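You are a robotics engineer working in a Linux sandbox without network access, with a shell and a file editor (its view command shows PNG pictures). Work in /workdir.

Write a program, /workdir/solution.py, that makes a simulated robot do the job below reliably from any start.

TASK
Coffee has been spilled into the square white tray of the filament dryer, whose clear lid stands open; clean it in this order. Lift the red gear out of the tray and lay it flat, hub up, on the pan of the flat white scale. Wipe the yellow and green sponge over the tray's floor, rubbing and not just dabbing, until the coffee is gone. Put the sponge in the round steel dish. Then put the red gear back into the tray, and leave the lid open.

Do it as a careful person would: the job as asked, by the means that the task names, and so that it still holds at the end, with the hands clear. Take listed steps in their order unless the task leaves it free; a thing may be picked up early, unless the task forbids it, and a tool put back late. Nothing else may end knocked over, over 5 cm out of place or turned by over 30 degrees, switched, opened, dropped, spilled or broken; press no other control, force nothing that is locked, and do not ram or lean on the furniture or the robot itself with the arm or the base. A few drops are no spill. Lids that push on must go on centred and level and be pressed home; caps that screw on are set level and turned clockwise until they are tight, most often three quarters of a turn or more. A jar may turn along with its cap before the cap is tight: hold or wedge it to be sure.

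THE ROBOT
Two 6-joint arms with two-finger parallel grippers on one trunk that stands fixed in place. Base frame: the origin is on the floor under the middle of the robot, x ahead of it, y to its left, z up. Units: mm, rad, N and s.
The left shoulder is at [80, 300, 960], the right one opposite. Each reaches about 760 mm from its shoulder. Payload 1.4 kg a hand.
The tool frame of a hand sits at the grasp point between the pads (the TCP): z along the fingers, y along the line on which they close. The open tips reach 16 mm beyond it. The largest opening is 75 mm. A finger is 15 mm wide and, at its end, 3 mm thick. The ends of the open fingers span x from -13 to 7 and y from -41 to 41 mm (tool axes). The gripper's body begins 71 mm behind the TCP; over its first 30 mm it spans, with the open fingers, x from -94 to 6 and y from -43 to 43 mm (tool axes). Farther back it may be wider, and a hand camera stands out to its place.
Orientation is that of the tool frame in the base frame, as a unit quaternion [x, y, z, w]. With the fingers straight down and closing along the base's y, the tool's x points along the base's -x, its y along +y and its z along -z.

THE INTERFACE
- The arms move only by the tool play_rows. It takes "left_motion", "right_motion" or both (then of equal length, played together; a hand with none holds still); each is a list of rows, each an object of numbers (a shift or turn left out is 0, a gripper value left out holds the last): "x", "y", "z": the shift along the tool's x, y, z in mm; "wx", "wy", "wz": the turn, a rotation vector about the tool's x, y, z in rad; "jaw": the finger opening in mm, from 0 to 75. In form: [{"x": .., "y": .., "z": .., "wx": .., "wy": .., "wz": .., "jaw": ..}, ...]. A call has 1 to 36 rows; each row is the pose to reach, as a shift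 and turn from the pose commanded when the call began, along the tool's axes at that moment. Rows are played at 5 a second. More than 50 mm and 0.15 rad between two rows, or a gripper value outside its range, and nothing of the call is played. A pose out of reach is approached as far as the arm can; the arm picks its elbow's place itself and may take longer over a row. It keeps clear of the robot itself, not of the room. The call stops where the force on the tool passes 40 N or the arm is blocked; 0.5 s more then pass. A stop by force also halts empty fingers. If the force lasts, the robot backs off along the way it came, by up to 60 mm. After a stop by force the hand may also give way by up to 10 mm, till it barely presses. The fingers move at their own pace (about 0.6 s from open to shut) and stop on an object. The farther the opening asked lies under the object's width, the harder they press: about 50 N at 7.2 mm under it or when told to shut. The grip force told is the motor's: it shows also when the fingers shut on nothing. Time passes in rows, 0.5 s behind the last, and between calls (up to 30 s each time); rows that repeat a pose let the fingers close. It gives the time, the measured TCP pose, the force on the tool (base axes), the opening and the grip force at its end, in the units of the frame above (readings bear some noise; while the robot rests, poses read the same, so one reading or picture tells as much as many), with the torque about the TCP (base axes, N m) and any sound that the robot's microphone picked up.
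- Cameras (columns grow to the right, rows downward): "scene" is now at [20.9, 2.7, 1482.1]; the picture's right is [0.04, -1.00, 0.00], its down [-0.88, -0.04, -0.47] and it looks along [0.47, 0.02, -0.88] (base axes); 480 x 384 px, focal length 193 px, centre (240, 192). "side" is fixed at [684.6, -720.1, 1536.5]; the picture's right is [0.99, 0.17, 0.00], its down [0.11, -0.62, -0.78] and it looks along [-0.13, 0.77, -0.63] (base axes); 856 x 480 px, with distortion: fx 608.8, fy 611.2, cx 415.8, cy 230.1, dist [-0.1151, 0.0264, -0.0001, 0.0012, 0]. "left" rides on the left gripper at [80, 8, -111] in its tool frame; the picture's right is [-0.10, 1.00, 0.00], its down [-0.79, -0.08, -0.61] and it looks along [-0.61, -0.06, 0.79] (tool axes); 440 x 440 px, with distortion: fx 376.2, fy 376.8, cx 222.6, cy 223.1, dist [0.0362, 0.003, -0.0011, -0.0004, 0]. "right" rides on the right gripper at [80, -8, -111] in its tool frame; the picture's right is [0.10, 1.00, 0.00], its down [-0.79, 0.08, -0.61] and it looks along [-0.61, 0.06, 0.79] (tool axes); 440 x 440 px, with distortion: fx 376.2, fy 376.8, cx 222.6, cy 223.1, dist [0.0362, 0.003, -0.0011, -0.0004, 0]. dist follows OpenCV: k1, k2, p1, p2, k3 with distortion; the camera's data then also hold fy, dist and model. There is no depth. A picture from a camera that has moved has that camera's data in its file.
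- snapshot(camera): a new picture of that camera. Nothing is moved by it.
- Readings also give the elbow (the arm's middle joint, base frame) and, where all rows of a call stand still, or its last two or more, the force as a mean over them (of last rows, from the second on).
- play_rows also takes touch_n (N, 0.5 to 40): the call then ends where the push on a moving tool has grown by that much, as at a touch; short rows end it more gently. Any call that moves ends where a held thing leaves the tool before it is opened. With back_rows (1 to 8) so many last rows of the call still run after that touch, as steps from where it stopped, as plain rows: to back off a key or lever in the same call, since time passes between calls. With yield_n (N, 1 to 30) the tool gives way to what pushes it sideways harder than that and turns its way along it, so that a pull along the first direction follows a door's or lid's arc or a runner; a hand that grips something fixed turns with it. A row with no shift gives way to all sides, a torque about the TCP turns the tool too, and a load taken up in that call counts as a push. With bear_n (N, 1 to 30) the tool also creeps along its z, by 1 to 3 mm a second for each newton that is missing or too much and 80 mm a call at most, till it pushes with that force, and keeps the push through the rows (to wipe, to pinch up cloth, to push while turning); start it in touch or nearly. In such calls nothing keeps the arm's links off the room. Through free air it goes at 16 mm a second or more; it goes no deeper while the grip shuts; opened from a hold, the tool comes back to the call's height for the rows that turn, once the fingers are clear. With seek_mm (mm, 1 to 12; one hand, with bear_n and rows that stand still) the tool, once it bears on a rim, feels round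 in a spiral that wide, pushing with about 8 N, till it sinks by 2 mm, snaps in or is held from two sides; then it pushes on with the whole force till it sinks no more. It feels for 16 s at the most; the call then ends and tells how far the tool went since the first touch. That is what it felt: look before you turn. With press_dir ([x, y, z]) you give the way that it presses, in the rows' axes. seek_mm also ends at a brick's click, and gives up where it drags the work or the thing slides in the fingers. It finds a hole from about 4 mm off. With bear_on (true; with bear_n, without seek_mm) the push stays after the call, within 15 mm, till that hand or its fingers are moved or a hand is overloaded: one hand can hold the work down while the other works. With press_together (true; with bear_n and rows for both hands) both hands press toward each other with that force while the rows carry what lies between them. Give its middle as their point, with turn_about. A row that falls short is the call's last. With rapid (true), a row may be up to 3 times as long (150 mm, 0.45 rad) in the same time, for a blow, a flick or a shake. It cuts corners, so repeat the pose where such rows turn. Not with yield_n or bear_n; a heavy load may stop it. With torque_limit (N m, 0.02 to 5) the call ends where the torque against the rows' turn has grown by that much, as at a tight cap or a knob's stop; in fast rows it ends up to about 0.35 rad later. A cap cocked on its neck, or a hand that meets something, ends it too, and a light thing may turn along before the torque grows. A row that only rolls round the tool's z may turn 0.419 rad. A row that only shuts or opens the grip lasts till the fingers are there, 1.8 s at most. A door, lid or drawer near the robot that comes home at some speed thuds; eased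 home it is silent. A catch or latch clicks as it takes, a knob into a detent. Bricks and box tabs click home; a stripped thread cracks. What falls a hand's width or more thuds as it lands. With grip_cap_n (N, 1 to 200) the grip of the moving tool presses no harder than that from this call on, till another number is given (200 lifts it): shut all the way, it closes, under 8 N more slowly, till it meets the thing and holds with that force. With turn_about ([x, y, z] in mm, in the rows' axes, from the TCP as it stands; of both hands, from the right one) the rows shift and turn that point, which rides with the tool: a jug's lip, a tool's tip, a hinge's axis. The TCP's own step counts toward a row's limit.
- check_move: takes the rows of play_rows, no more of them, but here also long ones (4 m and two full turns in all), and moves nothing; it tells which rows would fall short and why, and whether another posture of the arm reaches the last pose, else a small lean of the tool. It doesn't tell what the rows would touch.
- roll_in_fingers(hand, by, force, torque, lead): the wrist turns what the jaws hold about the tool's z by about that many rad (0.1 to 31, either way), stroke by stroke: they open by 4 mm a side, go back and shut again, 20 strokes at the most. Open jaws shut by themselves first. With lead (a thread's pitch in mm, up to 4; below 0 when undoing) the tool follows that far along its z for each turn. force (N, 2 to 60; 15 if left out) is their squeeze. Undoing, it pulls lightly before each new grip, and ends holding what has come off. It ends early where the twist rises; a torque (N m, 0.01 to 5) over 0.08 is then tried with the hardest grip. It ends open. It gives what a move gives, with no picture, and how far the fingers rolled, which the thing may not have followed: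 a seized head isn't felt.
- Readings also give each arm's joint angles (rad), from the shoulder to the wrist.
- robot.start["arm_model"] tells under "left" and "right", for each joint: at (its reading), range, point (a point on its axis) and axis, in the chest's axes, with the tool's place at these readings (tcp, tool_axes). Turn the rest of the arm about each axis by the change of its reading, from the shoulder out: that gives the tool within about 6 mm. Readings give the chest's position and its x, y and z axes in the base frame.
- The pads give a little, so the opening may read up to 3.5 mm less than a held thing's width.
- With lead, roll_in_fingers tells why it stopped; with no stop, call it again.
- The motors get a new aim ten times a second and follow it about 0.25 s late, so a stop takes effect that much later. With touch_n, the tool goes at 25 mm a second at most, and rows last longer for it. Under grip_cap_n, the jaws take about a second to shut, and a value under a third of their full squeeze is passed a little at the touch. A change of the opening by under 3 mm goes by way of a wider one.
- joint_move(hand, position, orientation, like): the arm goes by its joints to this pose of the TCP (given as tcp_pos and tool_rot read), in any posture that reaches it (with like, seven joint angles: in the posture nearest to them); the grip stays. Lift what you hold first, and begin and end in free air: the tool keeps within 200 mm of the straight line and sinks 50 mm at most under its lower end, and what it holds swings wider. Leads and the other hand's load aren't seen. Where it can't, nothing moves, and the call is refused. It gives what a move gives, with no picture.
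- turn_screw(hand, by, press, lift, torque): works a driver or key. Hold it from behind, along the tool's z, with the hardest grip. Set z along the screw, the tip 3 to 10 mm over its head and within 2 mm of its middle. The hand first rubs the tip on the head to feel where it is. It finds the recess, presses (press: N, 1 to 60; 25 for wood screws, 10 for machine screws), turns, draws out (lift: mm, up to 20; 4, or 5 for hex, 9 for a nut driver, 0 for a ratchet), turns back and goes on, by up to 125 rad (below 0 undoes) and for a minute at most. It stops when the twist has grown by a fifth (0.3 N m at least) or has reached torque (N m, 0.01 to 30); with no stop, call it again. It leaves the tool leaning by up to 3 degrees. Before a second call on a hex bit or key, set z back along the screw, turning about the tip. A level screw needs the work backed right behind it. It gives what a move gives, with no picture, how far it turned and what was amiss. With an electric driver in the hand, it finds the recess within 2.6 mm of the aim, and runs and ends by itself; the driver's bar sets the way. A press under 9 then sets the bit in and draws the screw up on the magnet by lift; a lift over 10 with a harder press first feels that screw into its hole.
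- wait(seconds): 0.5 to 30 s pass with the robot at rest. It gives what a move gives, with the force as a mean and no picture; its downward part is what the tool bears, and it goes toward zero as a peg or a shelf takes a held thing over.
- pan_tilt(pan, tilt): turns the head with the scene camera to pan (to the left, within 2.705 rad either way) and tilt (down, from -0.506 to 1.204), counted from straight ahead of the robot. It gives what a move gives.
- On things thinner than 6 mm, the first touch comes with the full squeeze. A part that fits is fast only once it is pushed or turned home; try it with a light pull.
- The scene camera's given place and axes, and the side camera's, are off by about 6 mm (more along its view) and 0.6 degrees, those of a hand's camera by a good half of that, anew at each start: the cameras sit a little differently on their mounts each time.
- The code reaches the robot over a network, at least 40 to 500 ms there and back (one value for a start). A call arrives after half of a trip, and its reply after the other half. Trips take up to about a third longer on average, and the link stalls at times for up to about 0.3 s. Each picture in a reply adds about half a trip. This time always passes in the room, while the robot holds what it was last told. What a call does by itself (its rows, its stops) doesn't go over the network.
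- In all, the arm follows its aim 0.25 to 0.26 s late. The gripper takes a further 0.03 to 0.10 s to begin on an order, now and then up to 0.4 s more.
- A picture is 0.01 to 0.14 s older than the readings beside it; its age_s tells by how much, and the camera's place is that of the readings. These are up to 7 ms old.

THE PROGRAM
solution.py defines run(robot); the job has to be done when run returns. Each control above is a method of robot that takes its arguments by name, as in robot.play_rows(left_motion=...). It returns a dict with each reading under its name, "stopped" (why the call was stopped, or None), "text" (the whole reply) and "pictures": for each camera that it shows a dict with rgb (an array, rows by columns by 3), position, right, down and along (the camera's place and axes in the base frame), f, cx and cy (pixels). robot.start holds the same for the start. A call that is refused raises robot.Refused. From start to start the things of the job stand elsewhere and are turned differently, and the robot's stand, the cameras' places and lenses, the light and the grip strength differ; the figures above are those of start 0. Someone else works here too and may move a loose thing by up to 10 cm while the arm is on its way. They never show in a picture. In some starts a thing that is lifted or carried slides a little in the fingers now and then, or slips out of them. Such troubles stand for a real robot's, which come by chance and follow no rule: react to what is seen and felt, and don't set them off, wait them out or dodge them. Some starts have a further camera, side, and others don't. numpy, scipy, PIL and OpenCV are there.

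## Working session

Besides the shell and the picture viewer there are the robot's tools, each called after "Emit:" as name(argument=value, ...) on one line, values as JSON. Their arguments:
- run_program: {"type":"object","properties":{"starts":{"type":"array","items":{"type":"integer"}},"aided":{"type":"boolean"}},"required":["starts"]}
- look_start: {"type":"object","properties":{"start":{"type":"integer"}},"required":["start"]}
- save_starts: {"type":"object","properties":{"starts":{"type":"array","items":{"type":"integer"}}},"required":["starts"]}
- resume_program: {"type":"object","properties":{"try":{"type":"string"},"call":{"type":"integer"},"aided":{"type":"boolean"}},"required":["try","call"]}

Start 0 reads:
time_s: 0.0
left_tcp_pos: [397.5, 300.1, 885.1]
left_tool_rot: [0.005, 1.0, 0.004, 0.001]
left_ft_force: [-0.3, -0.4, -0.1]
left_wrist_torque: [0.03, -0.05, -0.01]
left_opening: 74.8
left_grip_force: 0.1
left_joint angles: [0.003, 0.468, 0.0, 1.627, 1.045, 1.58, -0.005]
left_elbow: [200.7, 301.4, 1194.8]
right_tcp_pos: [396.7, -303.3, 884.2]
right_tool_rot: [0.001, 1.0, -0.004, -0.001]
right_ft_force: [0.6, 0.3, -0.3]
right_wrist_torque: [-0.02, 0.02, 0.03]
right_opening: 75.2
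right_grip_force: 0.1
right_joint angles: [-0.005, 0.468, 0.0, 1.63, 1.045, 1.58, -0.003]
right_elbow: [198.7, -300.5, 1197.1]
chest position: [-0.0, -0.1, 960.0]
chest axes: [[1.0, 0.0, 0.0], [0.0, 1.0, 0.0], [0.0, 0.0, 1.0]]
head pan, tilt: [0.04, 1.084]
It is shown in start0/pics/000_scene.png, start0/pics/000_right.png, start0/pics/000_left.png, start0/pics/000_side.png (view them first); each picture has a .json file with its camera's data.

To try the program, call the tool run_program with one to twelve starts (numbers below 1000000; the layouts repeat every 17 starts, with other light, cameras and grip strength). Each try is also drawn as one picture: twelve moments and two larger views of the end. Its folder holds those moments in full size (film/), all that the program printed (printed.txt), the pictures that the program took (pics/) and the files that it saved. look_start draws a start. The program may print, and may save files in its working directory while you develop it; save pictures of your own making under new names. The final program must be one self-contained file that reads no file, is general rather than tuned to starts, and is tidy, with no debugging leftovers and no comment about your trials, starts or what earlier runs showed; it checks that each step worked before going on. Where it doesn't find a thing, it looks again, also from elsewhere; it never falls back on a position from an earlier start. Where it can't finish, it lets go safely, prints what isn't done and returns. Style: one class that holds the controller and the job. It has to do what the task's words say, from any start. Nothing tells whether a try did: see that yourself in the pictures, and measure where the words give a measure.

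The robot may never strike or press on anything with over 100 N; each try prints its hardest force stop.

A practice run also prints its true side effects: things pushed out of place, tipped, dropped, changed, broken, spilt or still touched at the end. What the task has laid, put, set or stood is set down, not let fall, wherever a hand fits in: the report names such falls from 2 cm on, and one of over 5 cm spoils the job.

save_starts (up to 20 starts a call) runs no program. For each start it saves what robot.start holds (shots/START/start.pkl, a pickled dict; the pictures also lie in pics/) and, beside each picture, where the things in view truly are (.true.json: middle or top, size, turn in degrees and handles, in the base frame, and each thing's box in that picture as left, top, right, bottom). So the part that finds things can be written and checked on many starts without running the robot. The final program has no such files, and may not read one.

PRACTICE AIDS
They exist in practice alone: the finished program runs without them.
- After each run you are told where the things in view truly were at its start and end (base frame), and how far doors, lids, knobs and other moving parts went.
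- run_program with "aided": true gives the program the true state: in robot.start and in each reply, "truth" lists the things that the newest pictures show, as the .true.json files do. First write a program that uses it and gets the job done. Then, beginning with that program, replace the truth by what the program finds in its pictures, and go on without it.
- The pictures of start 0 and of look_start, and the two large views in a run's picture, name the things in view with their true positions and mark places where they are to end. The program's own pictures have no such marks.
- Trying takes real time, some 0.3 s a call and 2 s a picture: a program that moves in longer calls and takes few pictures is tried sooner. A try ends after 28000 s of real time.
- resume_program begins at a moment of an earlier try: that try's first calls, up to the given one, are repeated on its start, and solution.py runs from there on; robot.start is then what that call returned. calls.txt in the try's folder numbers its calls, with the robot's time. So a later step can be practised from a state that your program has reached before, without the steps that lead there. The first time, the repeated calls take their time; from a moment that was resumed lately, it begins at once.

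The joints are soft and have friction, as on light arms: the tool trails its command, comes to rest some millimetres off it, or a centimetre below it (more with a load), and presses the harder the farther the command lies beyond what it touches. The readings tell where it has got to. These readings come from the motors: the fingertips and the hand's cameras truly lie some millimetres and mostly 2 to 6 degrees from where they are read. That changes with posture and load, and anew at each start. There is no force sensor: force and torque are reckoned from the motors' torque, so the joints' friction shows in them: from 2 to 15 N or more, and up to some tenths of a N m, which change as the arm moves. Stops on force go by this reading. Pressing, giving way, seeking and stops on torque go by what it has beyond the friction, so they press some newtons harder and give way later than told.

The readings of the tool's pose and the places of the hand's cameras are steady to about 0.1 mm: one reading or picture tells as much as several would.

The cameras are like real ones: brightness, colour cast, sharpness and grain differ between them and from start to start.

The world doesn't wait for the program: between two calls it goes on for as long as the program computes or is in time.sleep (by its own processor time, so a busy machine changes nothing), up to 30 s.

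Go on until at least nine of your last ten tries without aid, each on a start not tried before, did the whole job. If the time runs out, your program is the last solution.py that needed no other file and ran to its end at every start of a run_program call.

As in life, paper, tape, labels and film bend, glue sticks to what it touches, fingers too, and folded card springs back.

```bash
cd /workdir; ls -laR . | head -60; cat start0/pics/*.json; nproc; free -g; python3 -c "import numpy, scipy, cv2, PIL, sys; print(sys.version, numpy.__version__, scipy.__version__, cv2.__version__)"
```

```text
.:
total 16
drwxr-xr-x  4 agent agent 4096 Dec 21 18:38 .
drwxr-xr-x 22 root  root  4096 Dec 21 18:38 ..
drwxr-xr-x  2 agent agent 4096 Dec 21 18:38 pics
drwxr-xr-x  3 agent agent 4096 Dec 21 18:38 start0

./pics:
total 8
drwxr-xr-x 2 agent agent 4096 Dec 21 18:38 .
drwxr-xr-x 4 agent agent 4096 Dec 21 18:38 ..

./start0:
total 12
drwxr-xr-x 3 agent agent 4096 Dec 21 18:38 .
drwxr-xr-x 4 agent agent 4096 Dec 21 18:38 ..
drwxr-xr-x 2 agent agent 4096 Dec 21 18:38 pics

./start0/pics:
total 1292
drwxr-xr-x 2 agent agent   4096 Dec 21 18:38 .
drwxr-xr-x 3 agent agent   4096 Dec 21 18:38 ..
-rw-r--r-- 1 agent agent    271 Jan  1  1970 000_left.json
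-rw-r--r-- 1 agent agent 216332 Jan  1  1970 000_left.png
-rw-r--r-- 1 agent agent    273 Jan  1  1970 000_right.json
-rw-r--r-- 1 agent agent 223797 Jan  1  1970 000_right.png
-rw-r--r-- 1 agent agent    192 Jan  1  1970 000_scene.json
-rw-r--r-- 1 agent agent 275139 Jan  1  1970 000_scene.png
-rw-r--r-- 1 agent agent    275 Jan  1  1970 000_side.json
-rw-r--r-- 1 agent agent 574839 Jan  1  1970 000_side.png
{"position": [317.9, 307.3, 996.5], "right": [0.1087, 0.9941, 0.0087], "down": [0.7833, -0.091, 0.615], "along": [0.612, -0.0601, -0.7886], "f": 376.2, "cx": 222.6, "cy": 223.1, "fy": 376.8, "dist": [0.0362, 0.003, -0.0011, -0.0004, 0], "model": "radial", "age_s": 0.043}{"position": [316.9, -309.6, 995.8], "right": [-0.0944, 0.9955, -0.0077], "down": [0.787, 0.0793, 0.612], "along": [0.6098, 0.0516, -0.7908], "f": 376.2, "cx": 222.6, "cy": 223.1, "fy": 376.8, "dist": [0.0362, 0.003, -0.0011, -0.0004, 0], "model": "radial", "age_s": 0.029}{"position": [20.9, 2.7, 1482.1], "right": [0.0403, -0.9992, 0.0], "down": [-0.8828, -0.0356, -0.4684], "along": [0.468, 0.0189, -0.8835], "f": 192.8, "cx": 240.0, "cy": 192.0, "age_s": 0.018}{"position": [684.6, -720.1, 1536.5], "right": [0.9851, 0.1718, 0.0], "down": [0.1077, -0.6179, -0.7789], "along": [-0.1338, 0.7673, -0.6272], "f": 608.8, "cx": 415.8, "cy": 230.1, "fy": 611.2, "dist": [-0.1151, 0.0264, -0.0001, 0.0012, 0], "model": "radial", "age_s": 0.078}2
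               total        used        free      shared  buff/cache   available
Mem:               3           0           3           0           0           3
Swap:              0           0           0
3.13.15 (main, Aug  5 2026, 12:25:43) [GCC 15.3.0] 2.3.5 1.16.1 4.12.0
```

View /workdir/start0/pics/000_scene.png

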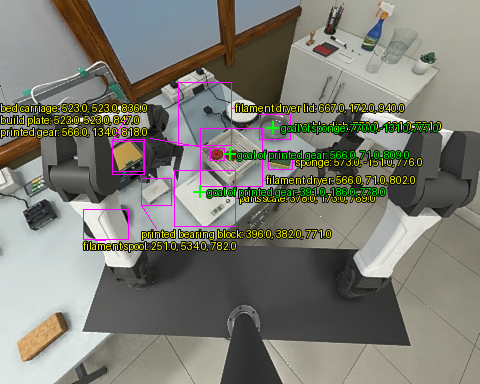

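View /workdir/start0/pics/000_side.png

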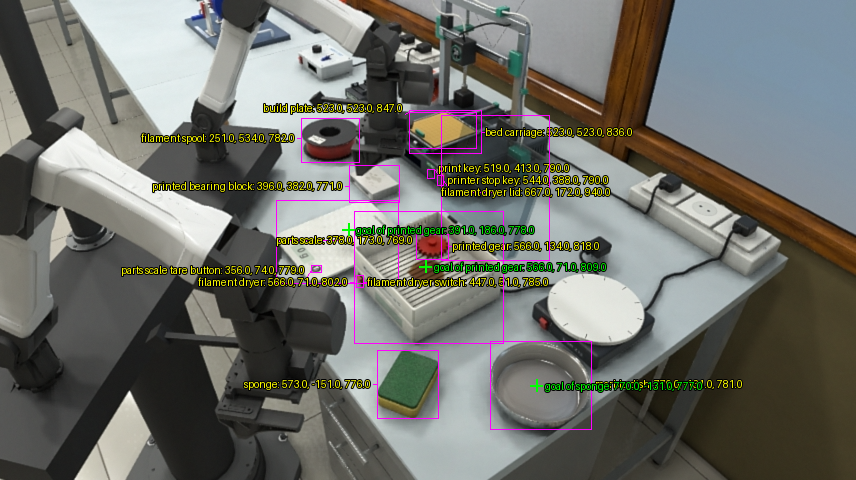

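View /workdir/start0/pics/000_left.png

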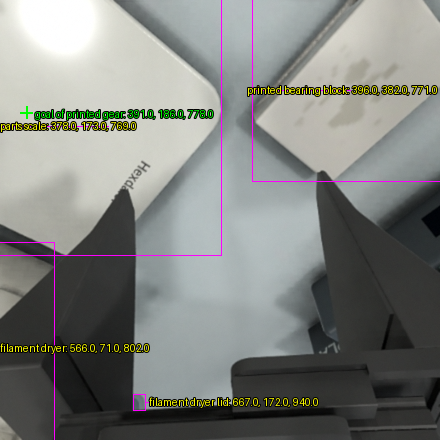

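View /workdir/start0/pics/000_right.png

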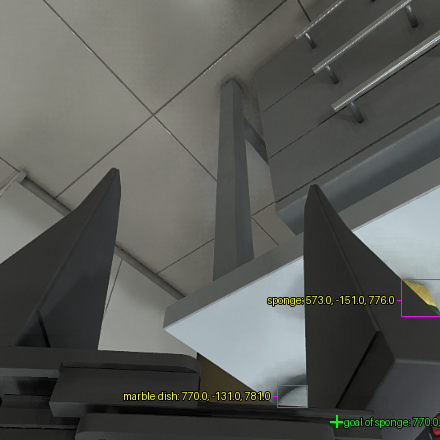

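Emit:
save_starts(starts=[0,1,2,3,4,5,6,7,8,9,10,11,12,13,14,15,16])

```text
shots/0: start.pkl, pics/000_scene.true.json, pics/000_right.true.json, pics/000_left.true.json, pics/000_side.true.json
shots/1: start.pkl, pics/000_scene.true.json, pics/000_right.true.json, pics/000_left.true.json, pics/000_side.true.json
shots/2: start.pkl, pics/000_scene.true.json, pics/000_right.true.json, pics/000_left.true.json, pics/000_side.true.json
shots/3: start.pkl, pics/000_scene.true.json, pics/000_right.true.json, pics/000_left.true.json, pics/000_side.true.json
shots/4: start.pkl, pics/000_scene.true.json, pics/000_right.true.json, pics/000_left.true.json, pics/000_side.true.json
shots/5: start.pkl, pics/000_scene.true.json, pics/000_right.true.json, pics/000_left.true.json, pics/000_side.true.json
shots/6: start.pkl, pics/000_scene.true.json, pics/000_right.true.json, pics/000_left.true.json, pics/000_side.true.json
shots/7: start.pkl, pics/000_scene.true.json, pics/000_right.true.json, pics/000_left.true.json, pics/000_side.true.json
shots/8: start.pkl, pics/000_scene.true.json, pics/000_right.true.json, pics/000_left.true.json, pics/000_side.true.json
shots/9: start.pkl, pics/000_scene.true.json, pics/000_right.true.json, pics/000_left.true.json, pics/000_side.true.json
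shots/10: start.pkl, pics/000_scene.true.json, pics/000_right.true.json, pics/000_left.true.json, pics/000_side.true.json
shots/11: start.pkl, pics/000_scene.true.json, pics/000_right.true.json, pics/000_left.true.json, pics/000_side.true.json
shots/12: start.pkl, pics/000_scene.true.json, pics/000_right.true.json, pics/000_left.true.json, pics/000_side.true.json
shots/13: start.pkl, pics/000_scene.true.json, pics/000_right.true.json, pics/000_left.true.json, pics/000_side.true.json
shots/14: start.pkl, pics/000_scene.true.json, pics/000_right.true.json, pics/000_left.true.json, pics/000_side.true.json
shots/15: start.pkl, pics/000_scene.true.json, pics/000_right.true.json, pics/000_left.true.json, pics/000_side.true.json
shots/16: start.pkl, pics/000_scene.true.json, pics/000_right.true.json, pics/000_left.true.json, pics/000_side.true.json
```

```bash
cd /workdir; ls shots/0 shots/0/pics; cat shots/0/pics/000_side.true.json; echo; python3 -c "
import pickle
s=pickle.load(open('shots/0/start.pkl','rb'))
for k,v in s.items():
    if k=='pictures':
        for c,p in v.items(): print(c,{a:(b.shape if a=='rgb' else b) for a,b in p.items()})
    else: print(k,':',repr(v))
"
```

```text
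shots/0:
pics
start.pkl

shots/0/pics:
000_left.json
000_left.png
000_left.true.json
000_right.json
000_right.png
000_right.true.json
000_scene.json
000_scene.png
000_scene.true.json
000_side.json
000_side.png
000_side.true.json
{"time_s": 0.0, "things": [{"name": "printed gear", "centre": [566.0, 134.0, 818.0], "size": [57.0, 57.0, 18.0], "yaw": -45.0, "tilt": 0, "foot_top_z": [809.0, 827.0], "box": [416, 234, 448, 259]}, {"name": "parts scale pan", "top": [391.0, 186.0, 778.0], "size": [146.0, 140.0], "yaw": -45.0}, {"name": "sponge", "centre": [573.0, -151.0, 776.0], "corners": [[613.0, -114.0, 763.0], [555.0, -100.0, 763.0], [533.0, -187.0, 777.0], [592.0, -201.0, 763.0]], "top_z": 792.0, "box": [377, 350, 438, 418]}, {"name": "marble dish", "centre": [770.0, -131.0, 781.0], "size": [150.0, 146.0, 42.0], "yaw": 38.0, "tilt": 0, "foot_top_z": [760.0, 802.0], "box": [490, 341, 591, 429]}, {"name": "dryer chamber", "top": [566.0, 71.0, 809.0], "size": [176.0, 176.0], "yaw": -45.0}, {"name": "printed bearing block", "centre": [396.0, 382.0, 771.0], "size": [100.0, 70.0, 22.0], "yaw": -45.0, "tilt": 0, "foot_top_z": [760.0, 782.0], "box": [349, 165, 399, 202]}, {"name": "parts scale", "centre": [378.0, 173.0, 769.0], "size": [170.0, 220.0, 18.0], "yaw": -45.0, "tilt": 0, "foot_top_z": [760.0, 778.0], "box": [276, 200, 398, 283]}, {"name": "print key", "centre": [519.0, 413.0, 790.0], "handles": [[518.0, 412.0, 790.0]], "moves": "slides", "axis": [0.71, 0.71, 0.0], "now": -0.0, "shut_open": [0.0, 2.0], "box": [427, 169, 434, 178]}, {"name": "printer stop key", "centre": [544.0, 388.0, 790.0], "handles": [[543.0, 387.0, 790.0]], "moves": "slides", "axis": [0.71, 0.71, 0.0], "now": -0.0, "shut_open": [0.0, 2.0], "box": [437, 175, 443, 185]}, {"name": "parts scale tare button",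 "centre": [356.0, 74.0, 779.0], "handles": [[356.0, 74.0, 781.0]], "moves": "slides", "axis": [0.0, 0.0, -1.0], "now": -0.0, "shut_open": [0.0, 2.0], "box": [311, 265, 321, 272]}, {"name": "build plate", "centre": [523.0, 523.0, 847.0], "size": [120.0, 120.0, 14.0], "yaw": -45.0, "tilt": 0, "foot_top_z": [840.0, 853.0], "box": [409, 112, 476, 148]}, {"name": "bed carriage", "centre": [523.0, 523.0, 836.0], "moves": "slides", "axis": [0.71, 0.71, 0.0], "now": 0.0, "shut_open": [0.0, 130.0], "box": [409, 110, 481, 153]}, {"name": "filament dryer switch", "centre": [447.0, 51.0, 785.0], "handles": [[445.0, 49.0, 784.0]], "moves": "turns", "axis": [-0.71, 0.71, 0.0], "pivot": [448.0, 52.0, 785.0], "now": -12.0, "shut_open": [-12.0, 12.0], "box": [356, 275, 363, 287]}, {"name": "filament spool", "centre": [251.0, 534.0, 782.0], "size": [140.0, 140.0, 44.0], "yaw": -25.0, "tilt": 0, "foot_top_z": [760.0, 804.0], "box": [301, 118, 359, 162]}, {"name": "filament dryer", "centre": [566.0, 71.0, 802.0], "size": [190.0, 190.0, 85.0], "yaw": -45.0, "tilt": 0, "foot_top_z": [760.0, 845.0], "box": [354, 211, 503, 343]}, {"name": "filament dryer lid", "centre": [667.0, 172.0, 940.0], "handles": [[682.0, 187.0, 1043.0]], "moves": "turns", "axis": [-0.71, 0.71, 0.0], "pivot": [635.0, 140.0, 845.0], "now": 105.0, "shut_open": [0.0, 105.0], "box": [441, 115, 549, 260]}]}
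stopped : None
text : 'time_s: 0.0\nleft_tcp_pos: [397.5, 300.1, 885.1]\nleft_tool_rot: [0.005, 1.0, 0.004, 0.001]\nleft_ft_force: [-0.3, -0.4, -0.1]\nleft_wrist_torque: [0.03, -0.05, -0.01]\nleft_opening: 74.8\nleft_grip_force: 0.1\nleft_joint angles: [0.003, 0.468, 0.0, 1.627, 1.045, 1.58, -0.005]\nleft_elbow: [200.7, 301.4, 1194.8]\nright_tcp_pos: [396.7, -303.3, 884.2]\nright_tool_rot: [0.001, 1.0, -0.004, -0.001]\nright_ft_force: [0.6, 0.3, -0.3]\nright_wrist_torque: [-0.02, 0.02, 0.03]\nright_opening: 75.2\nright_grip_force: 0.1\nright_joint angles: [-0.005, 0.468, 0.0, 1.63, 1.045, 1.58, -0.003]\nright_elbow: [198.7, -300.5, 1197.1]\nchest position: [-0.0, -0.1, 960.0]\nchest axes: [[1.0, 0.0, 0.0], [0.0, 1.0, 0.0], [0.0, 0.0, 1.0]]\nhead pan, tilt: [0.04, 1.084]'
time_s : 0.0
left_tcp_pos : [397.5, 300.1, 885.1]
left_tool_rot : [0.005, 1.0, 0.004, 0.001]
left_ft_force : [-0.3, -0.4, -0.1]
left_wrist_torque : [0.03, -0.05, -0.01]
left_opening : 74.8
left_grip_force : 0.1
left_joint angles : [0.003, 0.468, 0.0, 1.627, 1.045, 1.58, -0.005]
left_elbow : [200.7, 301.4, 1194.8]
right_tcp_pos : [396.7, -303.3, 884.2]
right_tool_rot : [0.001, 1.0, -0.004, -0.001]
right_ft_force : [0.6, 0.3, -0.3]
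right_wrist_torque : [-0.02, 0.02, 0.03]
right_opening : 75.2
right_grip_force : 0.1
right_joint angles : [-0.005, 0.468, 0.0, 1.63, 1.045, 1.58, -0.003]
right_elbow : [198.7, -300.5, 1197.1]
chest position : [-0.0, -0.1, 960.0]
chest axes : [[1.0, 0.0, 0.0], [0.0, 1.0, 0.0], [0.0, 0.0, 1.0]]
head pan, tilt : [0.04, 1.084]
scene {'position': array([  20.9,    2.7, 1482.1]), 'right': array([ 0.0403, -0.9992,  0.    ]), 'down': array([-0.8828, -0.0356, -0.4684]), 'along': array([ 0.468 ,  0.0189, -0.8835]), 'f': 192.8, 'cx': 240.0, 'cy': 192.0, 'age_s': 0.018, 'rgb': (384, 480, 3)}
right {'position': array([ 316.9, -309.6,  995.8]), 'right': array([-0.0944,  0.9955, -0.0077]), 'down': array([0.787 , 0.0793, 0.612 ]), 'along': array([ 0.6098,  0.0516, -0.7908]), 'f': 376.2, 'cx': 222.6, 'cy': 223.1, 'fy': 376.8, 'dist': array([ 0.0362,  0.003 , -0.0011, -0.0004,  0.    ]), 'model': 'radial', 'age_s': 0.029, 'rgb': (440, 440, 3)}
left {'position': array([317.9, 307.3, 996.5]), 'right': array([0.1087, 0.9941, 0.0087]), 'down': array([ 0.7833, -0.091 ,  0.615 ]), 'along': array([ 0.612 , -0.0601, -0.7886]), 'f': 376.2, 'cx': 222.6, 'cy': 223.1, 'fy': 376.8, 'dist': array([ 0.0362,  0.003 , -0.0011, -0.0004,  0.    ]), 'model': 'radial', 'age_s': 0.043, 'rgb': (440, 440, 3)}
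side {'position': array([ 684.6, -720.1, 1536.5]), 'right': array([0.9851, 0.1718, 0.    ]), 'down': array([ 0.1077, -0.6179, -0.7789]), 'along': array([-0.1338,  0.7673, -0.6272]), 'f': 608.8, 'cx': 415.8, 'cy': 230.1, 'fy': 611.2, 'dist': array([-1.151e-01,  2.640e-02, -1.000e-04,  1.200e-03,  0.000e+00]), 'model': 'radial', 'age_s': 0.078, 'rgb': (480, 856, 3)}
arm_model : {'left': {'at': [0.00436, 0.46705, 0.0, 1.62647, 1.04545, 1.57865, -0.00576], 'range': [[-2.58309, 3.01942], [-1.53589, 2.05949], [0.0, 0.0], [0.03491, 3.05433], [-1.53589, 1.53589], [0.03491, 3.10669], [-2.05949, 2.05949]], 'point': [[60.0, 300.0, -40.9], [80.0, 299.9, 0.0], [80.0, 299.9, 0.0], [198.9, 299.4, 235.7], [441.1, 298.3, 165.4], [480.8, 298.2, 91.5], [441.4, 298.6, 56.1]], 'axis': [[0.0, 0.0, -1.0], [0.0044, 1.0, 0.0], [0.0, 0.0, 0.0], [0.0044, 1.0, 0.0], [0.0044, 1.0, 0.0], [1.0, -0.0044, 0.0026], [-0.0026, -0.0078, 1.0]], 'slides': [False, False, False, False, False, False, False], 'tcp': [397.7, 300.1, -75.0], 'tool_axes': [[-0.9999, 0.01, -0.0025], [0.01, 0.9999, 0.0079], [0.0026, 0.0078, -1.0]]}, 'right': {'at': [-0.00524, 0.4674, 0.0, 1.62926, 1.04598, 1.57882, -0.00332], 'range': [[-2.58309, 3.01942], [-1.53589, 2.05949], [0.0, 0.0], [0.03491, 3.05433], [-1.53589, 1.53589], [0.03491, 3.10669], [-2.05949, 2.05949]], 'point': [[60.0, -300.0, -40.9], [80.0, -300.1, 0.0], [80.0, -300.1, 0.0], [198.9, -300.7, 235.7], [441.0, -302.0, 164.6], [480.4, -302.2, 90.5], [440.8, -302.3, 55.3]], 'axis': [[0.0, 0.0, 1.0], [0.0052, 1.0, 0.0], [0.0, 0.0, 0.0], [0.0052, 1.0, 0.0], [0.0052, 1.0, 0.0], [-1.0, 0.0052, 0.0011], [-0.0011, -0.0081, -1.0]], 'slides': [False, False, False, False, False, False, False], 'tcp': [396.7, -303.2, -75.7], 'tool_axes': [[-1.0, 0.0019, 0.0011], [0.0019, 1.0, -0.0081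], [-0.0011, -0.0081, -1.0]]}}
```

```bash
cd /workdir; python3 -c "
import pickle,json,glob
for i in range(17):
    s=pickle.load(open(f'shots/{i}/start.pkl','rb'))
    T={}
    for f in glob.glob(f'shots/{i}/pics/*.true.json'):
        for t in json.load(open(f))['things']: T[t['name']]=t
    print('---',i,list(s['pictures']),s['head pan, tilt'],s['left_tcp_pos'],s['right_tcp_pos'],s['chest position'], s['pictures']['scene']['position'],s['pictures']['scene']['f'])
    for n in ['printed gear','parts scale pan','parts scale','sponge','marble dish','dryer chamber','filament dryer','filament dryer lid']:
        t=T.get(n)
        if t: print('   ',n,{k:v for k,v in t.items() if k not in('name','box','moves','shut_open','tilt')})
    print('   others',[n for n in T if n not in ['printed gear','parts scale pan','parts scale','sponge','marble dish','dryer chamber','filament dryer','filament dryer lid']])
"
```

```text
--- 0 ['scene', 'right', 'left', 'side'] [0.04, 1.084] [397.5, 300.1, 885.1] [396.7, -303.3, 884.2] [-0.0, -0.1, 960.0] [  20.9    2.7 1482.1] 192.8
    printed gear {'centre': [566.0, 134.0, 818.0], 'size': [57.0, 57.0, 18.0], 'yaw': -45.0, 'foot_top_z': [809.0, 827.0]}
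    parts scale pan {'top': [391.0, 186.0, 778.0], 'size': [146.0, 140.0], 'yaw': -45.0}
    parts scale {'centre': [378.0, 173.0, 769.0], 'size': [170.0, 220.0, 18.0], 'yaw': -45.0, 'foot_top_z': [760.0, 778.0]}
    sponge {'centre': [573.0, -151.0, 776.0], 'corners': [[613.0, -114.0, 763.0], [555.0, -100.0, 763.0], [533.0, -187.0, 777.0], [592.0, -201.0, 763.0]], 'top_z': 792.0}
    marble dish {'centre': [770.0, -131.0, 781.0], 'size': [150.0, 146.0, 42.0], 'yaw': 38.0, 'foot_top_z': [760.0, 802.0]}
    dryer chamber {'top': [566.0, 71.0, 809.0], 'size': [176.0, 176.0], 'yaw': -45.0}
    filament dryer {'centre': [566.0, 71.0, 802.0], 'size': [190.0, 190.0, 85.0], 'yaw': -45.0, 'foot_top_z': [760.0, 845.0]}
    filament dryer lid {'centre': [667.0, 172.0, 940.0], 'handles': [[682.0, 187.0, 1043.0]], 'axis': [-0.71, 0.71, 0.0], 'pivot': [635.0, 140.0, 845.0], 'now': 105.0}
   others ['printed bearing block', 'print key', 'printer stop key', 'parts scale tare button', 'build plate', 'bed carriage', 'filament dryer switch', 'filament spool']
--- 1 ['scene', 'right', 'left', 'side'] [0.017, 1.121] [397.3, 296.9, 885.2] [396.1, -302.3, 884.4] [0.0, 0.1, 960.0] [1.8200e+01 1.1000e+00 1.4796e+03] 185.1
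    printed gear {'centre': [530.0, 99.0, 818.0], 'size': [57.0, 57.0, 18.0], 'yaw': -45.0, 'foot_top_z': [809.0, 827.0]}
    parts scale pan {'top': [356.0, 151.0, 778.0], 'size': [146.0, 140.0], 'yaw': -45.0}
    parts scale {'centre': [343.0, 138.0, 769.0], 'size': [170.0, 220.0, 18.0], 'yaw': -45.0, 'foot_top_z': [760.0, 778.0]}
    sponge {'centre': [536.0, -232.0, 776.0], 'corners': [[589.0, -222.0, 763.0], [507.0, -187.0, 777.0], [483.0, -242.0, 763.0], [565.0, -277.0, 763.0]], 'top_z': 792.0}
    marble dish {'centre': [690.0, -144.0, 781.0], 'size': [150.0, 146.0, 42.0], 'yaw': 135.0, 'foot_top_z': [760.0, 802.0]}
    dryer chamber {'top': [530.0, 35.0, 809.0], 'size': [176.0, 176.0], 'yaw': -45.0}
    filament dryer lid {'centre': [632.0, 137.0, 940.0], 'handles': [[646.0, 151.0, 1043.0]], 'axis': [-0.71, 0.71, 0.0], 'pivot': [600.0, 105.0, 845.0], 'now': 105.0}
   others ['printed bearing block', 'print key', 'printer stop key', 'build plate', 'bed carriage', 'parts scale tare button', 'filament spool', 'filament printer', 'filament dryer switch']
--- 2 ['scene', 'right', 'left', 'side'] [0.159, 0.901] [398.5, 299.7, 885.3] [396.0, -299.7, 884.1] [0.1, -0.1, 959.9] [  32.2   12.5 1495.4] 217.3
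    printed gear {'centre': [495.0, 134.0, 818.0], 'size': [57.0, 57.0, 18.0], 'yaw': -45.0, 'foot_top_z': [809.0, 827.0]}
    parts scale pan {'top': [320.0, 186.0, 778.0], 'size': [146.0, 140.0], 'yaw': -45.0}
    parts scale {'centre': [308.0, 173.0, 769.0], 'size': [170.0, 220.0, 18.0], 'yaw': -45.0, 'foot_top_z': [760.0, 778.0]}
    sponge {'centre': [503.0, -204.0, 776.0], 'corners': [[527.0, -156.0, 763.0], [449.0, -200.0, 763.0], [478.0, -252.0, 777.0], [556.0, -209.0, 789.0]], 'top_z': 792.0}
    marble dish {'centre': [653.0, -118.0, 781.0], 'size': [150.0, 146.0, 42.0], 'yaw': -150.0, 'foot_top_z': [760.0, 802.0]}
    dryer chamber {'top': [495.0, 71.0, 809.0], 'size': [176.0, 176.0], 'yaw': -45.0}
    filament dryer {'centre': [495.0, 71.0, 802.0], 'size': [190.0, 190.0, 85.0], 'yaw': -45.0, 'foot_top_z': [760.0, 845.0]}
    filament dryer lid {'centre': [597.0, 172.0, 940.0], 'handles': [[611.0, 187.0, 1043.0]], 'axis': [-0.71, 0.71, 0.0], 'pivot': [565.0, 140.0, 845.0], 'now': 105.0}
   others ['printer stop key', 'print key', 'printed bearing block', 'build plate', 'bed carriage', 'parts scale tare button', 'filament printer', 'lower guide tube']
--- 3 ['scene', 'right', 'left', 'side'] [-0.126, 1.021] [227.3, 148.8, 1034.9] [398.6, -303.2, 884.8] [-0.0, 0.0, 960.1] [  24.8   -8.9 1486.4] 218.2
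    printed gear {'centre': [566.0, 134.0, 818.0], 'size': [57.0, 57.0, 18.0], 'yaw': -45.0, 'foot_top_z': [809.0, 827.0]}
    parts scale pan {'top': [391.0, 186.0, 778.0], 'size': [146.0, 140.0], 'yaw': -45.0}
    parts scale {'centre': [378.0, 173.0, 769.0], 'size': [170.0, 220.0, 18.0], 'yaw': -45.0, 'foot_top_z': [760.0, 778.0]}
    sponge {'centre': [564.0, -168.0, 776.0], 'corners': [[580.0, -116.0, 763.0], [510.0, -172.0, 763.0], [547.0, -219.0, 763.0], [617.0, -163.0, 789.0]], 'top_z': 792.0}
    marble dish {'centre': [740.0, -130.0, 781.0], 'size': [150.0, 146.0, 42.0], 'yaw': 135.0, 'foot_top_z': [760.0, 802.0]}
    dryer chamber {'top': [566.0, 71.0, 809.0], 'size': [176.0, 176.0], 'yaw': -45.0}
    filament dryer {'centre': [566.0, 71.0, 802.0], 'size': [190.0, 190.0, 85.0], 'yaw': -45.0, 'foot_top_z': [760.0, 845.0]}
    filament dryer lid {'centre': [667.0, 172.0, 940.0], 'handles': [[682.0, 187.0, 1043.0]], 'axis': [-0.71, 0.71, 0.0], 'pivot': [635.0, 140.0, 845.0], 'now': 105.0}
   others ['parts scale tare button', 'filament dryer switch', 'printed bearing block']
--- 4 ['scene', 'right', 'left', 'side'] [0.026, 1.089] [232.8, 141.6, 1034.5] [397.7, -303.2, 884.7] [0.1, 0.0, 960.0] [  20.6    1.8 1481.7] 221.7
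    printed gear {'centre': [566.0, 134.0, 818.0], 'size': [57.0, 57.0, 18.0], 'yaw': -45.0, 'foot_top_z': [809.0, 827.0]}
    parts scale pan {'top': [391.0, 186.0, 778.0], 'size': [146.0, 140.0], 'yaw': -45.0}
    parts scale {'centre': [378.0, 173.0, 769.0], 'size': [170.0, 220.0, 18.0], 'yaw': -45.0, 'foot_top_z': [760.0, 778.0]}
    sponge {'centre': [490.0, -100.0, 776.0], 'corners': [[516.0, -53.0, 763.0], [457.0, -57.0, 777.0], [464.0, -147.0, 789.0], [523.0, -142.0, 777.0]], 'top_z': 792.0}
    marble dish {'centre': [699.0, -128.0, 781.0], 'size': [150.0, 146.0, 42.0], 'yaw': -127.0, 'foot_top_z': [760.0, 802.0]}
    dryer chamber {'top': [566.0, 71.0, 809.0], 'size': [176.0, 176.0], 'yaw': -45.0}
    filament dryer {'centre': [566.0, 71.0, 802.0], 'size': [190.0, 190.0, 85.0], 'yaw': -45.0, 'foot_top_z': [760.0, 845.0]}
    filament dryer lid {'centre': [667.0, 172.0, 940.0], 'handles': [[682.0, 187.0, 1043.0]], 'axis': [-0.71, 0.71, 0.0], 'pivot': [635.0, 140.0, 845.0], 'now': 105.0}
   others ['parts scale tare button', 'filament dryer switch', 'printed bearing block']
--- 5 ['scene', 'right', 'left', 'side'] [0.157, 0.855] [398.1, 298.4, 884.9] [398.1, -299.8, 884.5] [-0.0, 0.2, 960.0] [  34.8   12.7 1499. ] 189.3
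    printed gear {'centre': [601.0, 99.0, 818.0], 'size': [57.0, 57.0, 18.0], 'yaw': -45.0, 'foot_top_z': [809.0, 827.0]}
    parts scale pan {'top': [426.0, 151.0, 778.0], 'size': [146.0, 140.0], 'yaw': -45.0}
    parts scale {'centre': [414.0, 138.0, 769.0], 'size': [170.0, 220.0, 18.0], 'yaw': -45.0, 'foot_top_z': [760.0, 778.0]}
    sponge {'centre': [571.0, -183.0, 776.0], 'corners': [[624.0, -173.0, 763.0], [541.0, -138.0, 763.0], [518.0, -193.0, 763.0], [600.0, -228.0, 777.0]], 'top_z': 792.0}
    marble dish {'centre': [786.0, -133.0, 781.0], 'size': [150.0, 146.0, 42.0], 'yaw': 134.0, 'foot_top_z': [760.0, 802.0]}
    dryer chamber {'top': [601.0, 35.0, 809.0], 'size': [176.0, 176.0], 'yaw': -45.0}
   others ['printed bearing block', 'print key', 'printer stop key', 'build plate', 'filament spool', 'bed carriage', 'parts scale tare button', 'glue stick', 'filament printer', 'print head']
--- 6 ['scene', 'right', 'left', 'side'] [0.131, 0.946] [393.7, 301.0, 888.5] [397.9, -302.3, 884.7] [-0.1, 0.1, 960.1] [  29.8    9.9 1491.9] 219.5
    printed gear {'centre': [636.0, 134.0, 818.0], 'size': [57.0, 57.0, 18.0], 'yaw': -45.0, 'foot_top_z': [809.0, 827.0]}
    parts scale pan {'top': [462.0, 186.0, 778.0], 'size': [146.0, 140.0], 'yaw': -45.0}
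    parts scale {'centre': [449.0, 173.0, 769.0], 'size': [170.0, 220.0, 18.0], 'yaw': -45.0, 'foot_top_z': [760.0, 778.0]}
    sponge {'centre': [646.0, -194.0, 776.0], 'corners': [[698.0, -183.0, 763.0], [615.0, -150.0, 789.0], [593.0, -206.0, 763.0], [676.0, -239.0, 763.0]], 'top_z': 792.0}
    marble dish {'centre': [795.0, -107.0, 781.0], 'size': [150.0, 146.0, 42.0], 'yaw': 125.0, 'foot_top_z': [760.0, 802.0]}
    dryer chamber {'top': [636.0, 71.0, 809.0], 'size': [176.0, 176.0], 'yaw': -45.0}
    filament dryer {'centre': [636.0, 71.0, 802.0], 'size': [190.0, 190.0, 85.0], 'yaw': -45.0, 'foot_top_z': [760.0, 845.0]}
    filament dryer lid {'centre': [738.0, 172.0, 940.0], 'handles': [[752.0, 187.0, 1043.0]], 'axis': [-0.71, 0.71, 0.0], 'pivot': [706.0, 140.0, 845.0], 'now': 105.0}
   others ['printed bearing block', 'parts scale tare button', 'filament spool', 'build plate', 'bed carriage', 'glue stick', 'filament printer', 'print head']
--- 7 ['scene', 'right', 'left', 'side'] [-0.208, 1.107] [397.2, 300.2, 885.1] [397.0, -302.7, 884.3] [-0.2, 0.0, 960.0] [  17.8  -13.5 1480.5] 183.3
    printed gear {'centre': [566.0, 64.0, 818.0], 'size': [57.0, 57.0, 18.0], 'yaw': -45.0, 'foot_top_z': [809.0, 827.0]}
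    parts scale pan {'top': [391.0, 115.0, 778.0], 'size': [146.0, 140.0], 'yaw': -45.0}
    parts scale {'centre': [378.0, 103.0, 769.0], 'size': [170.0, 220.0, 18.0], 'yaw': -45.0, 'foot_top_z': [760.0, 778.0]}
    sponge {'centre': [577.0, -257.0, 776.0], 'corners': [[604.0, -211.0, 763.0], [524.0, -250.0, 763.0], [550.0, -304.0, 777.0], [630.0, -264.0, 789.0]], 'top_z': 792.0}
    marble dish {'centre': [704.0, -129.0, 781.0], 'size': [150.0, 146.0, 42.0], 'yaw': 133.0, 'foot_top_z': [760.0, 802.0]}
    dryer chamber {'top': [566.0, 0.0, 809.0], 'size': [176.0, 176.0], 'yaw': -45.0}
   others ['printed bearing block', 'print key', 'printer stop key', 'build plate', 'bed carriage', 'filament spool', 'filament printer', 'print head', 'glue stick', 'print head cable']
--- 8 ['scene', 'right', 'left', 'side'] [0.037, 1.026] [227.3, 149.7, 1033.9] [397.9, -303.0, 884.7] [-0.0, -0.1, 960.1] [  25.     2.6 1486. ] 184.8
    printed gear {'centre': [530.0, 170.0, 818.0], 'size': [57.0, 57.0, 18.0], 'yaw': -45.0, 'foot_top_z': [809.0, 827.0]}
    parts scale pan {'top': [356.0, 221.0, 778.0], 'size': [146.0, 140.0], 'yaw': -45.0}
    parts scale {'centre': [343.0, 209.0, 769.0], 'size': [170.0, 220.0, 18.0], 'yaw': -45.0, 'foot_top_z': [760.0, 778.0]}
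    sponge {'centre': [458.0, -71.0, 776.0], 'corners': [[482.0, -22.0, 789.0], [422.0, -30.0, 763.0], [435.0, -119.0, 763.0], [494.0, -111.0, 777.0]], 'top_z': 792.0}
    marble dish {'centre': [671.0, -104.0, 781.0], 'size': [150.0, 146.0, 42.0], 'yaw': 135.0, 'foot_top_z': [760.0, 802.0]}
    dryer chamber {'top': [530.0, 106.0, 809.0], 'size': [176.0, 176.0], 'yaw': -45.0}
    filament dryer {'centre': [530.0, 106.0, 802.0], 'size': [190.0, 190.0, 85.0], 'yaw': -45.0, 'foot_top_z': [760.0, 845.0]}
    filament dryer lid {'centre': [632.0, 208.0, 940.0], 'handles': [[646.0, 222.0, 1043.0]], 'axis': [-0.71, 0.71, 0.0], 'pivot': [600.0, 176.0, 845.0], 'now': 105.0}
   others ['parts scale tare button', 'filament dryer switch', 'printed bearing block']
--- 9 ['scene', 'right', 'left', 'side'] [0.0, 0.834] [396.7, 300.7, 885.3] [398.6, -299.7, 884.4] [0.3, 0.1, 960.0] [  37.     0.  1500.8] 220.8
    printed gear {'centre': [601.0, 99.0, 818.0], 'size': [57.0, 57.0, 18.0], 'yaw': -45.0, 'foot_top_z': [809.0, 827.0]}
    parts scale pan {'top': [426.0, 151.0, 778.0], 'size': [146.0, 140.0], 'yaw': -45.0}
    parts scale {'centre': [414.0, 138.0, 769.0], 'size': [170.0, 220.0, 18.0], 'yaw': -45.0, 'foot_top_z': [760.0, 778.0]}
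    sponge {'centre': [537.0, -141.0, 776.0], 'corners': [[567.0, -96.0, 763.0], [507.0, -97.0, 763.0], [508.0, -187.0, 777.0], [568.0, -186.0, 763.0]], 'top_z': 792.0}
    marble dish {'centre': [758.0, -161.0, 781.0], 'size': [150.0, 146.0, 42.0], 'yaw': -159.0, 'foot_top_z': [760.0, 802.0]}
    dryer chamber {'top': [601.0, 35.0, 809.0], 'size': [176.0, 176.0], 'yaw': -45.0}
    filament dryer {'centre': [601.0, 35.0, 802.0], 'size': [190.0, 190.0, 85.0], 'yaw': -45.0, 'foot_top_z': [760.0, 845.0]}
   others ['printed bearing block', 'printer stop key', 'filament spool', 'build plate', 'bed carriage', 'parts scale tare button', 'glue stick', 'filament printer', 'print head']
--- 10 ['scene', 'right', 'left', 'side'] [0.213, 0.974] [397.3, 302.5, 886.1] [398.2, -300.4, 885.0] [0.1, -0.1, 959.9] [  26.8   15.7 1489.7] 194.5
    printed gear {'centre': [530.0, 170.0, 818.0], 'size': [57.0, 57.0, 18.0], 'yaw': -45.0, 'foot_top_z': [809.0, 827.0]}
    parts scale pan {'top': [356.0, 221.0, 778.0], 'size': [146.0, 140.0], 'yaw': -45.0}
    parts scale {'centre': [343.0, 209.0, 769.0], 'size': [170.0, 220.0, 18.0], 'yaw': -45.0, 'foot_top_z': [760.0, 778.0]}
    sponge {'centre': [508.0, -126.0, 776.0], 'corners': [[546.0, -88.0, 777.0], [458.0, -105.0, 763.0], [469.0, -164.0, 777.0], [557.0, -147.0, 789.0]], 'top_z': 792.0}
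    marble dish {'centre': [657.0, -56.0, 781.0], 'size': [150.0, 146.0, 42.0], 'yaw': -39.0, 'foot_top_z': [760.0, 802.0]}
    dryer chamber {'top': [530.0, 106.0, 809.0], 'size': [176.0, 176.0], 'yaw': -45.0}
    filament dryer {'centre': [530.0, 106.0, 802.0], 'size': [190.0, 190.0, 85.0], 'yaw': -45.0, 'foot_top_z': [760.0, 845.0]}
    filament dryer lid {'centre': [632.0, 208.0, 940.0], 'handles': [[646.0, 222.0, 1043.0]], 'axis': [-0.71, 0.71, 0.0], 'pivot': [600.0, 176.0, 845.0], 'now': 105.0}
   others ['printed bearing block', 'print key', 'parts scale tare button', 'build plate', 'bed carriage', 'printer switch', 'filament spool', 'print head cable']
--- 11 ['scene', 'right', 'left', 'side'] [0.113, 1.005] [265.8, 201.1, 1034.3] [397.7, -299.7, 884.7] [-0.1, 0.0, 960.0] [  26.     8.3 1487.4] 220.5
    printed gear {'centre': [530.0, 170.0, 818.0], 'size': [57.0, 57.0, 18.0], 'yaw': -45.0, 'foot_top_z': [809.0, 827.0]}
    parts scale pan {'top': [356.0, 221.0, 778.0], 'size': [146.0, 140.0], 'yaw': -45.0}
    parts scale {'centre': [343.0, 209.0, 769.0], 'size': [170.0, 220.0, 18.0], 'yaw': -45.0, 'foot_top_z': [760.0, 778.0]}
    sponge {'centre': [503.0, -110.0, 776.0], 'corners': [[553.0, -89.0, 789.0], [503.0, -56.0, 763.0], [454.0, -132.0, 763.0], [504.0, -164.0, 763.0]], 'top_z': 792.0}
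    marble dish {'centre': [720.0, -92.0, 781.0], 'size': [150.0, 146.0, 42.0], 'yaw': 33.0, 'foot_top_z': [760.0, 802.0]}
    dryer chamber {'top': [530.0, 106.0, 809.0], 'size': [176.0, 176.0], 'yaw': -45.0}
    filament dryer {'centre': [530.0, 106.0, 802.0], 'size': [190.0, 190.0, 85.0], 'yaw': -45.0, 'foot_top_z': [760.0, 845.0]}
    filament dryer lid {'centre': [632.0, 208.0, 940.0], 'handles': [[646.0, 222.0, 1043.0]], 'axis': [-0.71, 0.71, 0.0], 'pivot': [600.0, 176.0, 845.0], 'now': 105.0}
   others ['parts scale tare button', 'filament dryer switch', 'printed bearing block', 'printer stop key', 'print head cable', 'filament spool']
--- 12 ['scene', 'right', 'left', 'side'] [0.379, 1.119] [399.2, 298.5, 884.8] [398.5, -302.8, 884.3] [-0.0, 0.1, 960.1] [  13.7   23.8 1479.7] 203.2
    printed gear {'centre': [566.0, 134.0, 818.0], 'size': [57.0, 57.0, 18.0], 'yaw': -45.0, 'foot_top_z': [809.0, 827.0]}
    parts scale pan {'top': [391.0, 186.0, 778.0], 'size': [146.0, 140.0], 'yaw': -45.0}
    parts scale {'centre': [378.0, 173.0, 769.0], 'size': [170.0, 220.0, 18.0], 'yaw': -45.0, 'foot_top_z': [760.0, 778.0]}
    sponge {'centre': [504.0, -121.0, 776.0], 'corners': [[553.0, -99.0, 763.0], [465.0, -84.0, 789.0], [455.0, -143.0, 763.0], [544.0, -158.0, 763.0]], 'top_z': 792.0}
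    marble dish {'centre': [763.0, -120.0, 781.0], 'size': [150.0, 146.0, 42.0], 'yaw': -53.0, 'foot_top_z': [760.0, 802.0]}
    dryer chamber {'top': [566.0, 71.0, 809.0], 'size': [176.0, 176.0], 'yaw': -45.0}
    filament dryer {'centre': [566.0, 71.0, 802.0], 'size': [190.0, 190.0, 85.0], 'yaw': -45.0, 'foot_top_z': [760.0, 845.0]}
    filament dryer lid {'centre': [667.0, 172.0, 940.0], 'handles': [[682.0, 187.0, 1043.0]], 'axis': [-0.71, 0.71, 0.0], 'pivot': [635.0, 140.0, 845.0], 'now': 105.0}
   others ['printed bearing block', 'build plate', 'bed carriage', 'filament spool', 'filament printer', 'print head', 'print head cable', 'glue stick']
--- 13 ['scene', 'right', 'left', 'side'] [0.166, 1.14] [397.4, 301.0, 885.6] [397.3, -300.1, 884.5] [-0.1, -0.0, 960.0] [  15.9   10.4 1478.3] 208.6
    printed gear {'centre': [530.0, 99.0, 818.0], 'size': [57.0, 57.0, 18.0], 'yaw': -45.0, 'foot_top_z': [809.0, 827.0]}
    parts scale pan {'top': [356.0, 151.0, 778.0], 'size': [146.0, 140.0], 'yaw': -45.0}
    parts scale {'centre': [343.0, 138.0, 769.0], 'size': [170.0, 220.0, 18.0], 'yaw': -45.0, 'foot_top_z': [760.0, 778.0]}
    sponge {'centre': [477.0, -178.0, 776.0], 'corners': [[511.0, -137.0, 763.0], [452.0, -130.0, 763.0], [442.0, -220.0, 789.0], [502.0, -226.0, 763.0]], 'top_z': 792.0}
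    marble dish {'centre': [678.0, -128.0, 781.0], 'size': [150.0, 146.0, 42.0], 'yaw': 24.0, 'foot_top_z': [760.0, 802.0]}
    dryer chamber {'top': [530.0, 35.0, 809.0], 'size': [176.0, 176.0], 'yaw': -45.0}
    filament dryer lid {'centre': [632.0, 137.0, 940.0], 'handles': [[646.0, 151.0, 1043.0]], 'axis': [-0.71, 0.71, 0.0], 'pivot': [600.0, 105.0, 845.0], 'now': 105.0}
   others ['printed bearing block', 'printer stop key', 'build plate', 'bed carriage', 'filament printer', 'filament spool', 'parts scale tare button', 'print head', 'print head cable']
--- 14 ['scene', 'right', 'left', 'side'] [0.0, 0.904] [397.1, 297.8, 885.5] [398.4, -299.8, 884.7] [0.2, -0.0, 959.9] [ 3.3000e+01 -1.0000e-01  1.4952e+03] 215.9
    printed gear {'centre': [530.0, 99.0, 818.0], 'size': [57.0, 57.0, 18.0], 'yaw': -45.0, 'foot_top_z': [809.0, 827.0]}
    parts scale pan {'top': [356.0, 151.0, 778.0], 'size': [146.0, 140.0], 'yaw': -45.0}
    parts scale {'centre': [343.0, 138.0, 769.0], 'size': [170.0, 220.0, 18.0], 'yaw': -45.0, 'foot_top_z': [760.0, 778.0]}
    sponge {'centre': [503.0, -197.0, 776.0], 'corners': [[538.0, -157.0, 763.0], [452.0, -180.0, 763.0], [467.0, -238.0, 789.0], [554.0, -215.0, 777.0]], 'top_z': 792.0}
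    marble dish {'centre': [688.0, -168.0, 781.0], 'size': [150.0, 146.0, 42.0], 'yaw': -138.0, 'foot_top_z': [760.0, 802.0]}
    dryer chamber {'top': [530.0, 35.0, 809.0], 'size': [176.0, 176.0], 'yaw': -45.0}
    filament dryer lid {'centre': [632.0, 137.0, 940.0], 'handles': [[646.0, 151.0, 1043.0]], 'axis': [-0.71, 0.71, 0.0], 'pivot': [600.0, 105.0, 845.0], 'now': 105.0}
   others ['printed bearing block', 'print key', 'printer stop key', 'build plate', 'bed carriage', 'filament spool', 'parts scale tare button', 'filament printer', 'print head']
--- 15 ['scene', 'right', 'left', 'side'] [-0.155, 1.025] [395.6, 299.8, 888.3] [398.2, -300.7, 884.4] [-0.0, 0.1, 960.1] [  24.3  -11.  1486.1] 206.5
    printed gear {'centre': [566.0, 134.0, 818.0], 'size': [57.0, 57.0, 18.0], 'yaw': -45.0, 'foot_top_z': [809.0, 827.0]}
    parts scale pan {'top': [391.0, 186.0, 778.0], 'size': [146.0, 140.0], 'yaw': -45.0}
    parts scale {'centre': [378.0, 173.0, 769.0], 'size': [170.0, 220.0, 18.0], 'yaw': -45.0, 'foot_top_z': [760.0, 778.0]}
    sponge {'centre': [537.0, -133.0, 776.0], 'corners': [[589.0, -119.0, 763.0], [504.0, -90.0, 789.0], [485.0, -147.0, 763.0], [571.0, -175.0, 763.0]], 'top_z': 792.0}
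    marble dish {'centre': [696.0, -71.0, 781.0], 'size': [150.0, 146.0, 42.0], 'yaw': -139.0, 'foot_top_z': [760.0, 802.0]}
    dryer chamber {'top': [566.0, 71.0, 809.0], 'size': [176.0, 176.0], 'yaw': -45.0}
    filament dryer {'centre': [566.0, 71.0, 802.0], 'size': [190.0, 190.0, 85.0], 'yaw': -45.0, 'foot_top_z': [760.0, 845.0]}
    filament dryer lid {'centre': [667.0, 172.0, 940.0], 'handles': [[682.0, 187.0, 1043.0]], 'axis': [-0.71, 0.71, 0.0], 'pivot': [635.0, 140.0, 845.0], 'now': 105.0}
   others ['printed bearing block', 'print key', 'printer stop key', 'parts scale tare button', 'build plate', 'bed carriage', 'filament dryer switch', 'filament spool']
--- 16 ['scene', 'right', 'left', 'side'] [-0.147, 0.85] [399.9, 303.0, 885.2] [397.0, -300.7, 884.6] [-0.0, -0.0, 959.8] [  35.2  -12.  1499.4] 202.7
    printed gear {'centre': [601.0, 99.0, 818.0], 'size': [57.0, 57.0, 18.0], 'yaw': -45.0, 'foot_top_z': [809.0, 827.0]}
    parts scale pan {'top': [426.0, 151.0, 778.0], 'size': [146.0, 140.0], 'yaw': -45.0}
    parts scale {'centre': [414.0, 138.0, 769.0], 'size': [170.0, 220.0, 18.0], 'yaw': -45.0, 'foot_top_z': [760.0, 778.0]}
    sponge {'centre': [531.0, -153.0, 776.0], 'corners': [[579.0, -129.0, 777.0], [490.0, -118.0, 789.0], [483.0, -178.0, 763.0], [572.0, -189.0, 763.0]], 'top_z': 792.0}
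    marble dish {'centre': [700.0, -225.0, 781.0], 'size': [150.0, 146.0, 42.0], 'yaw': 123.0, 'foot_top_z': [760.0, 802.0]}
    dryer chamber {'top': [601.0, 35.0, 809.0], 'size': [176.0, 176.0], 'yaw': -45.0}
   others ['printed bearing block', 'print key', 'printer stop key', 'build plate', 'filament spool', 'bed carriage', 'parts scale tare button', 'filament dryer switch', 'glue stick', 'filament printer']
```

```bash
cd /workdir; mkdir -p v; python3 -c "
import pickle,cv2,numpy as np
for name,rng in (('a',range(0,6)),('b',range(6,12)),('c',range(12,17))):
    ims=[]
    for i in rng:
        s=pickle.load(open(f'shots/{i}/start.pkl','rb'))
        im=s['pictures']['scene']['rgb'][20:260,100:380,::-1]
        im=cv2.resize(im,None,fx=2.3,fy=2.3,interpolation=cv2.INTER_CUBIC)
        cv2.putText(im,str(i),(5,25),0,0.9,(0,255,255),2)
        ims.append(im)
    while len(ims)<6: ims.append(ims[0]*0)
    cv2.imwrite(f'v/scene_{name}.png',np.vstack([np.hstack(ims[:3]),np.hstack(ims[3:])]))
"
```

```text
(no output)
```

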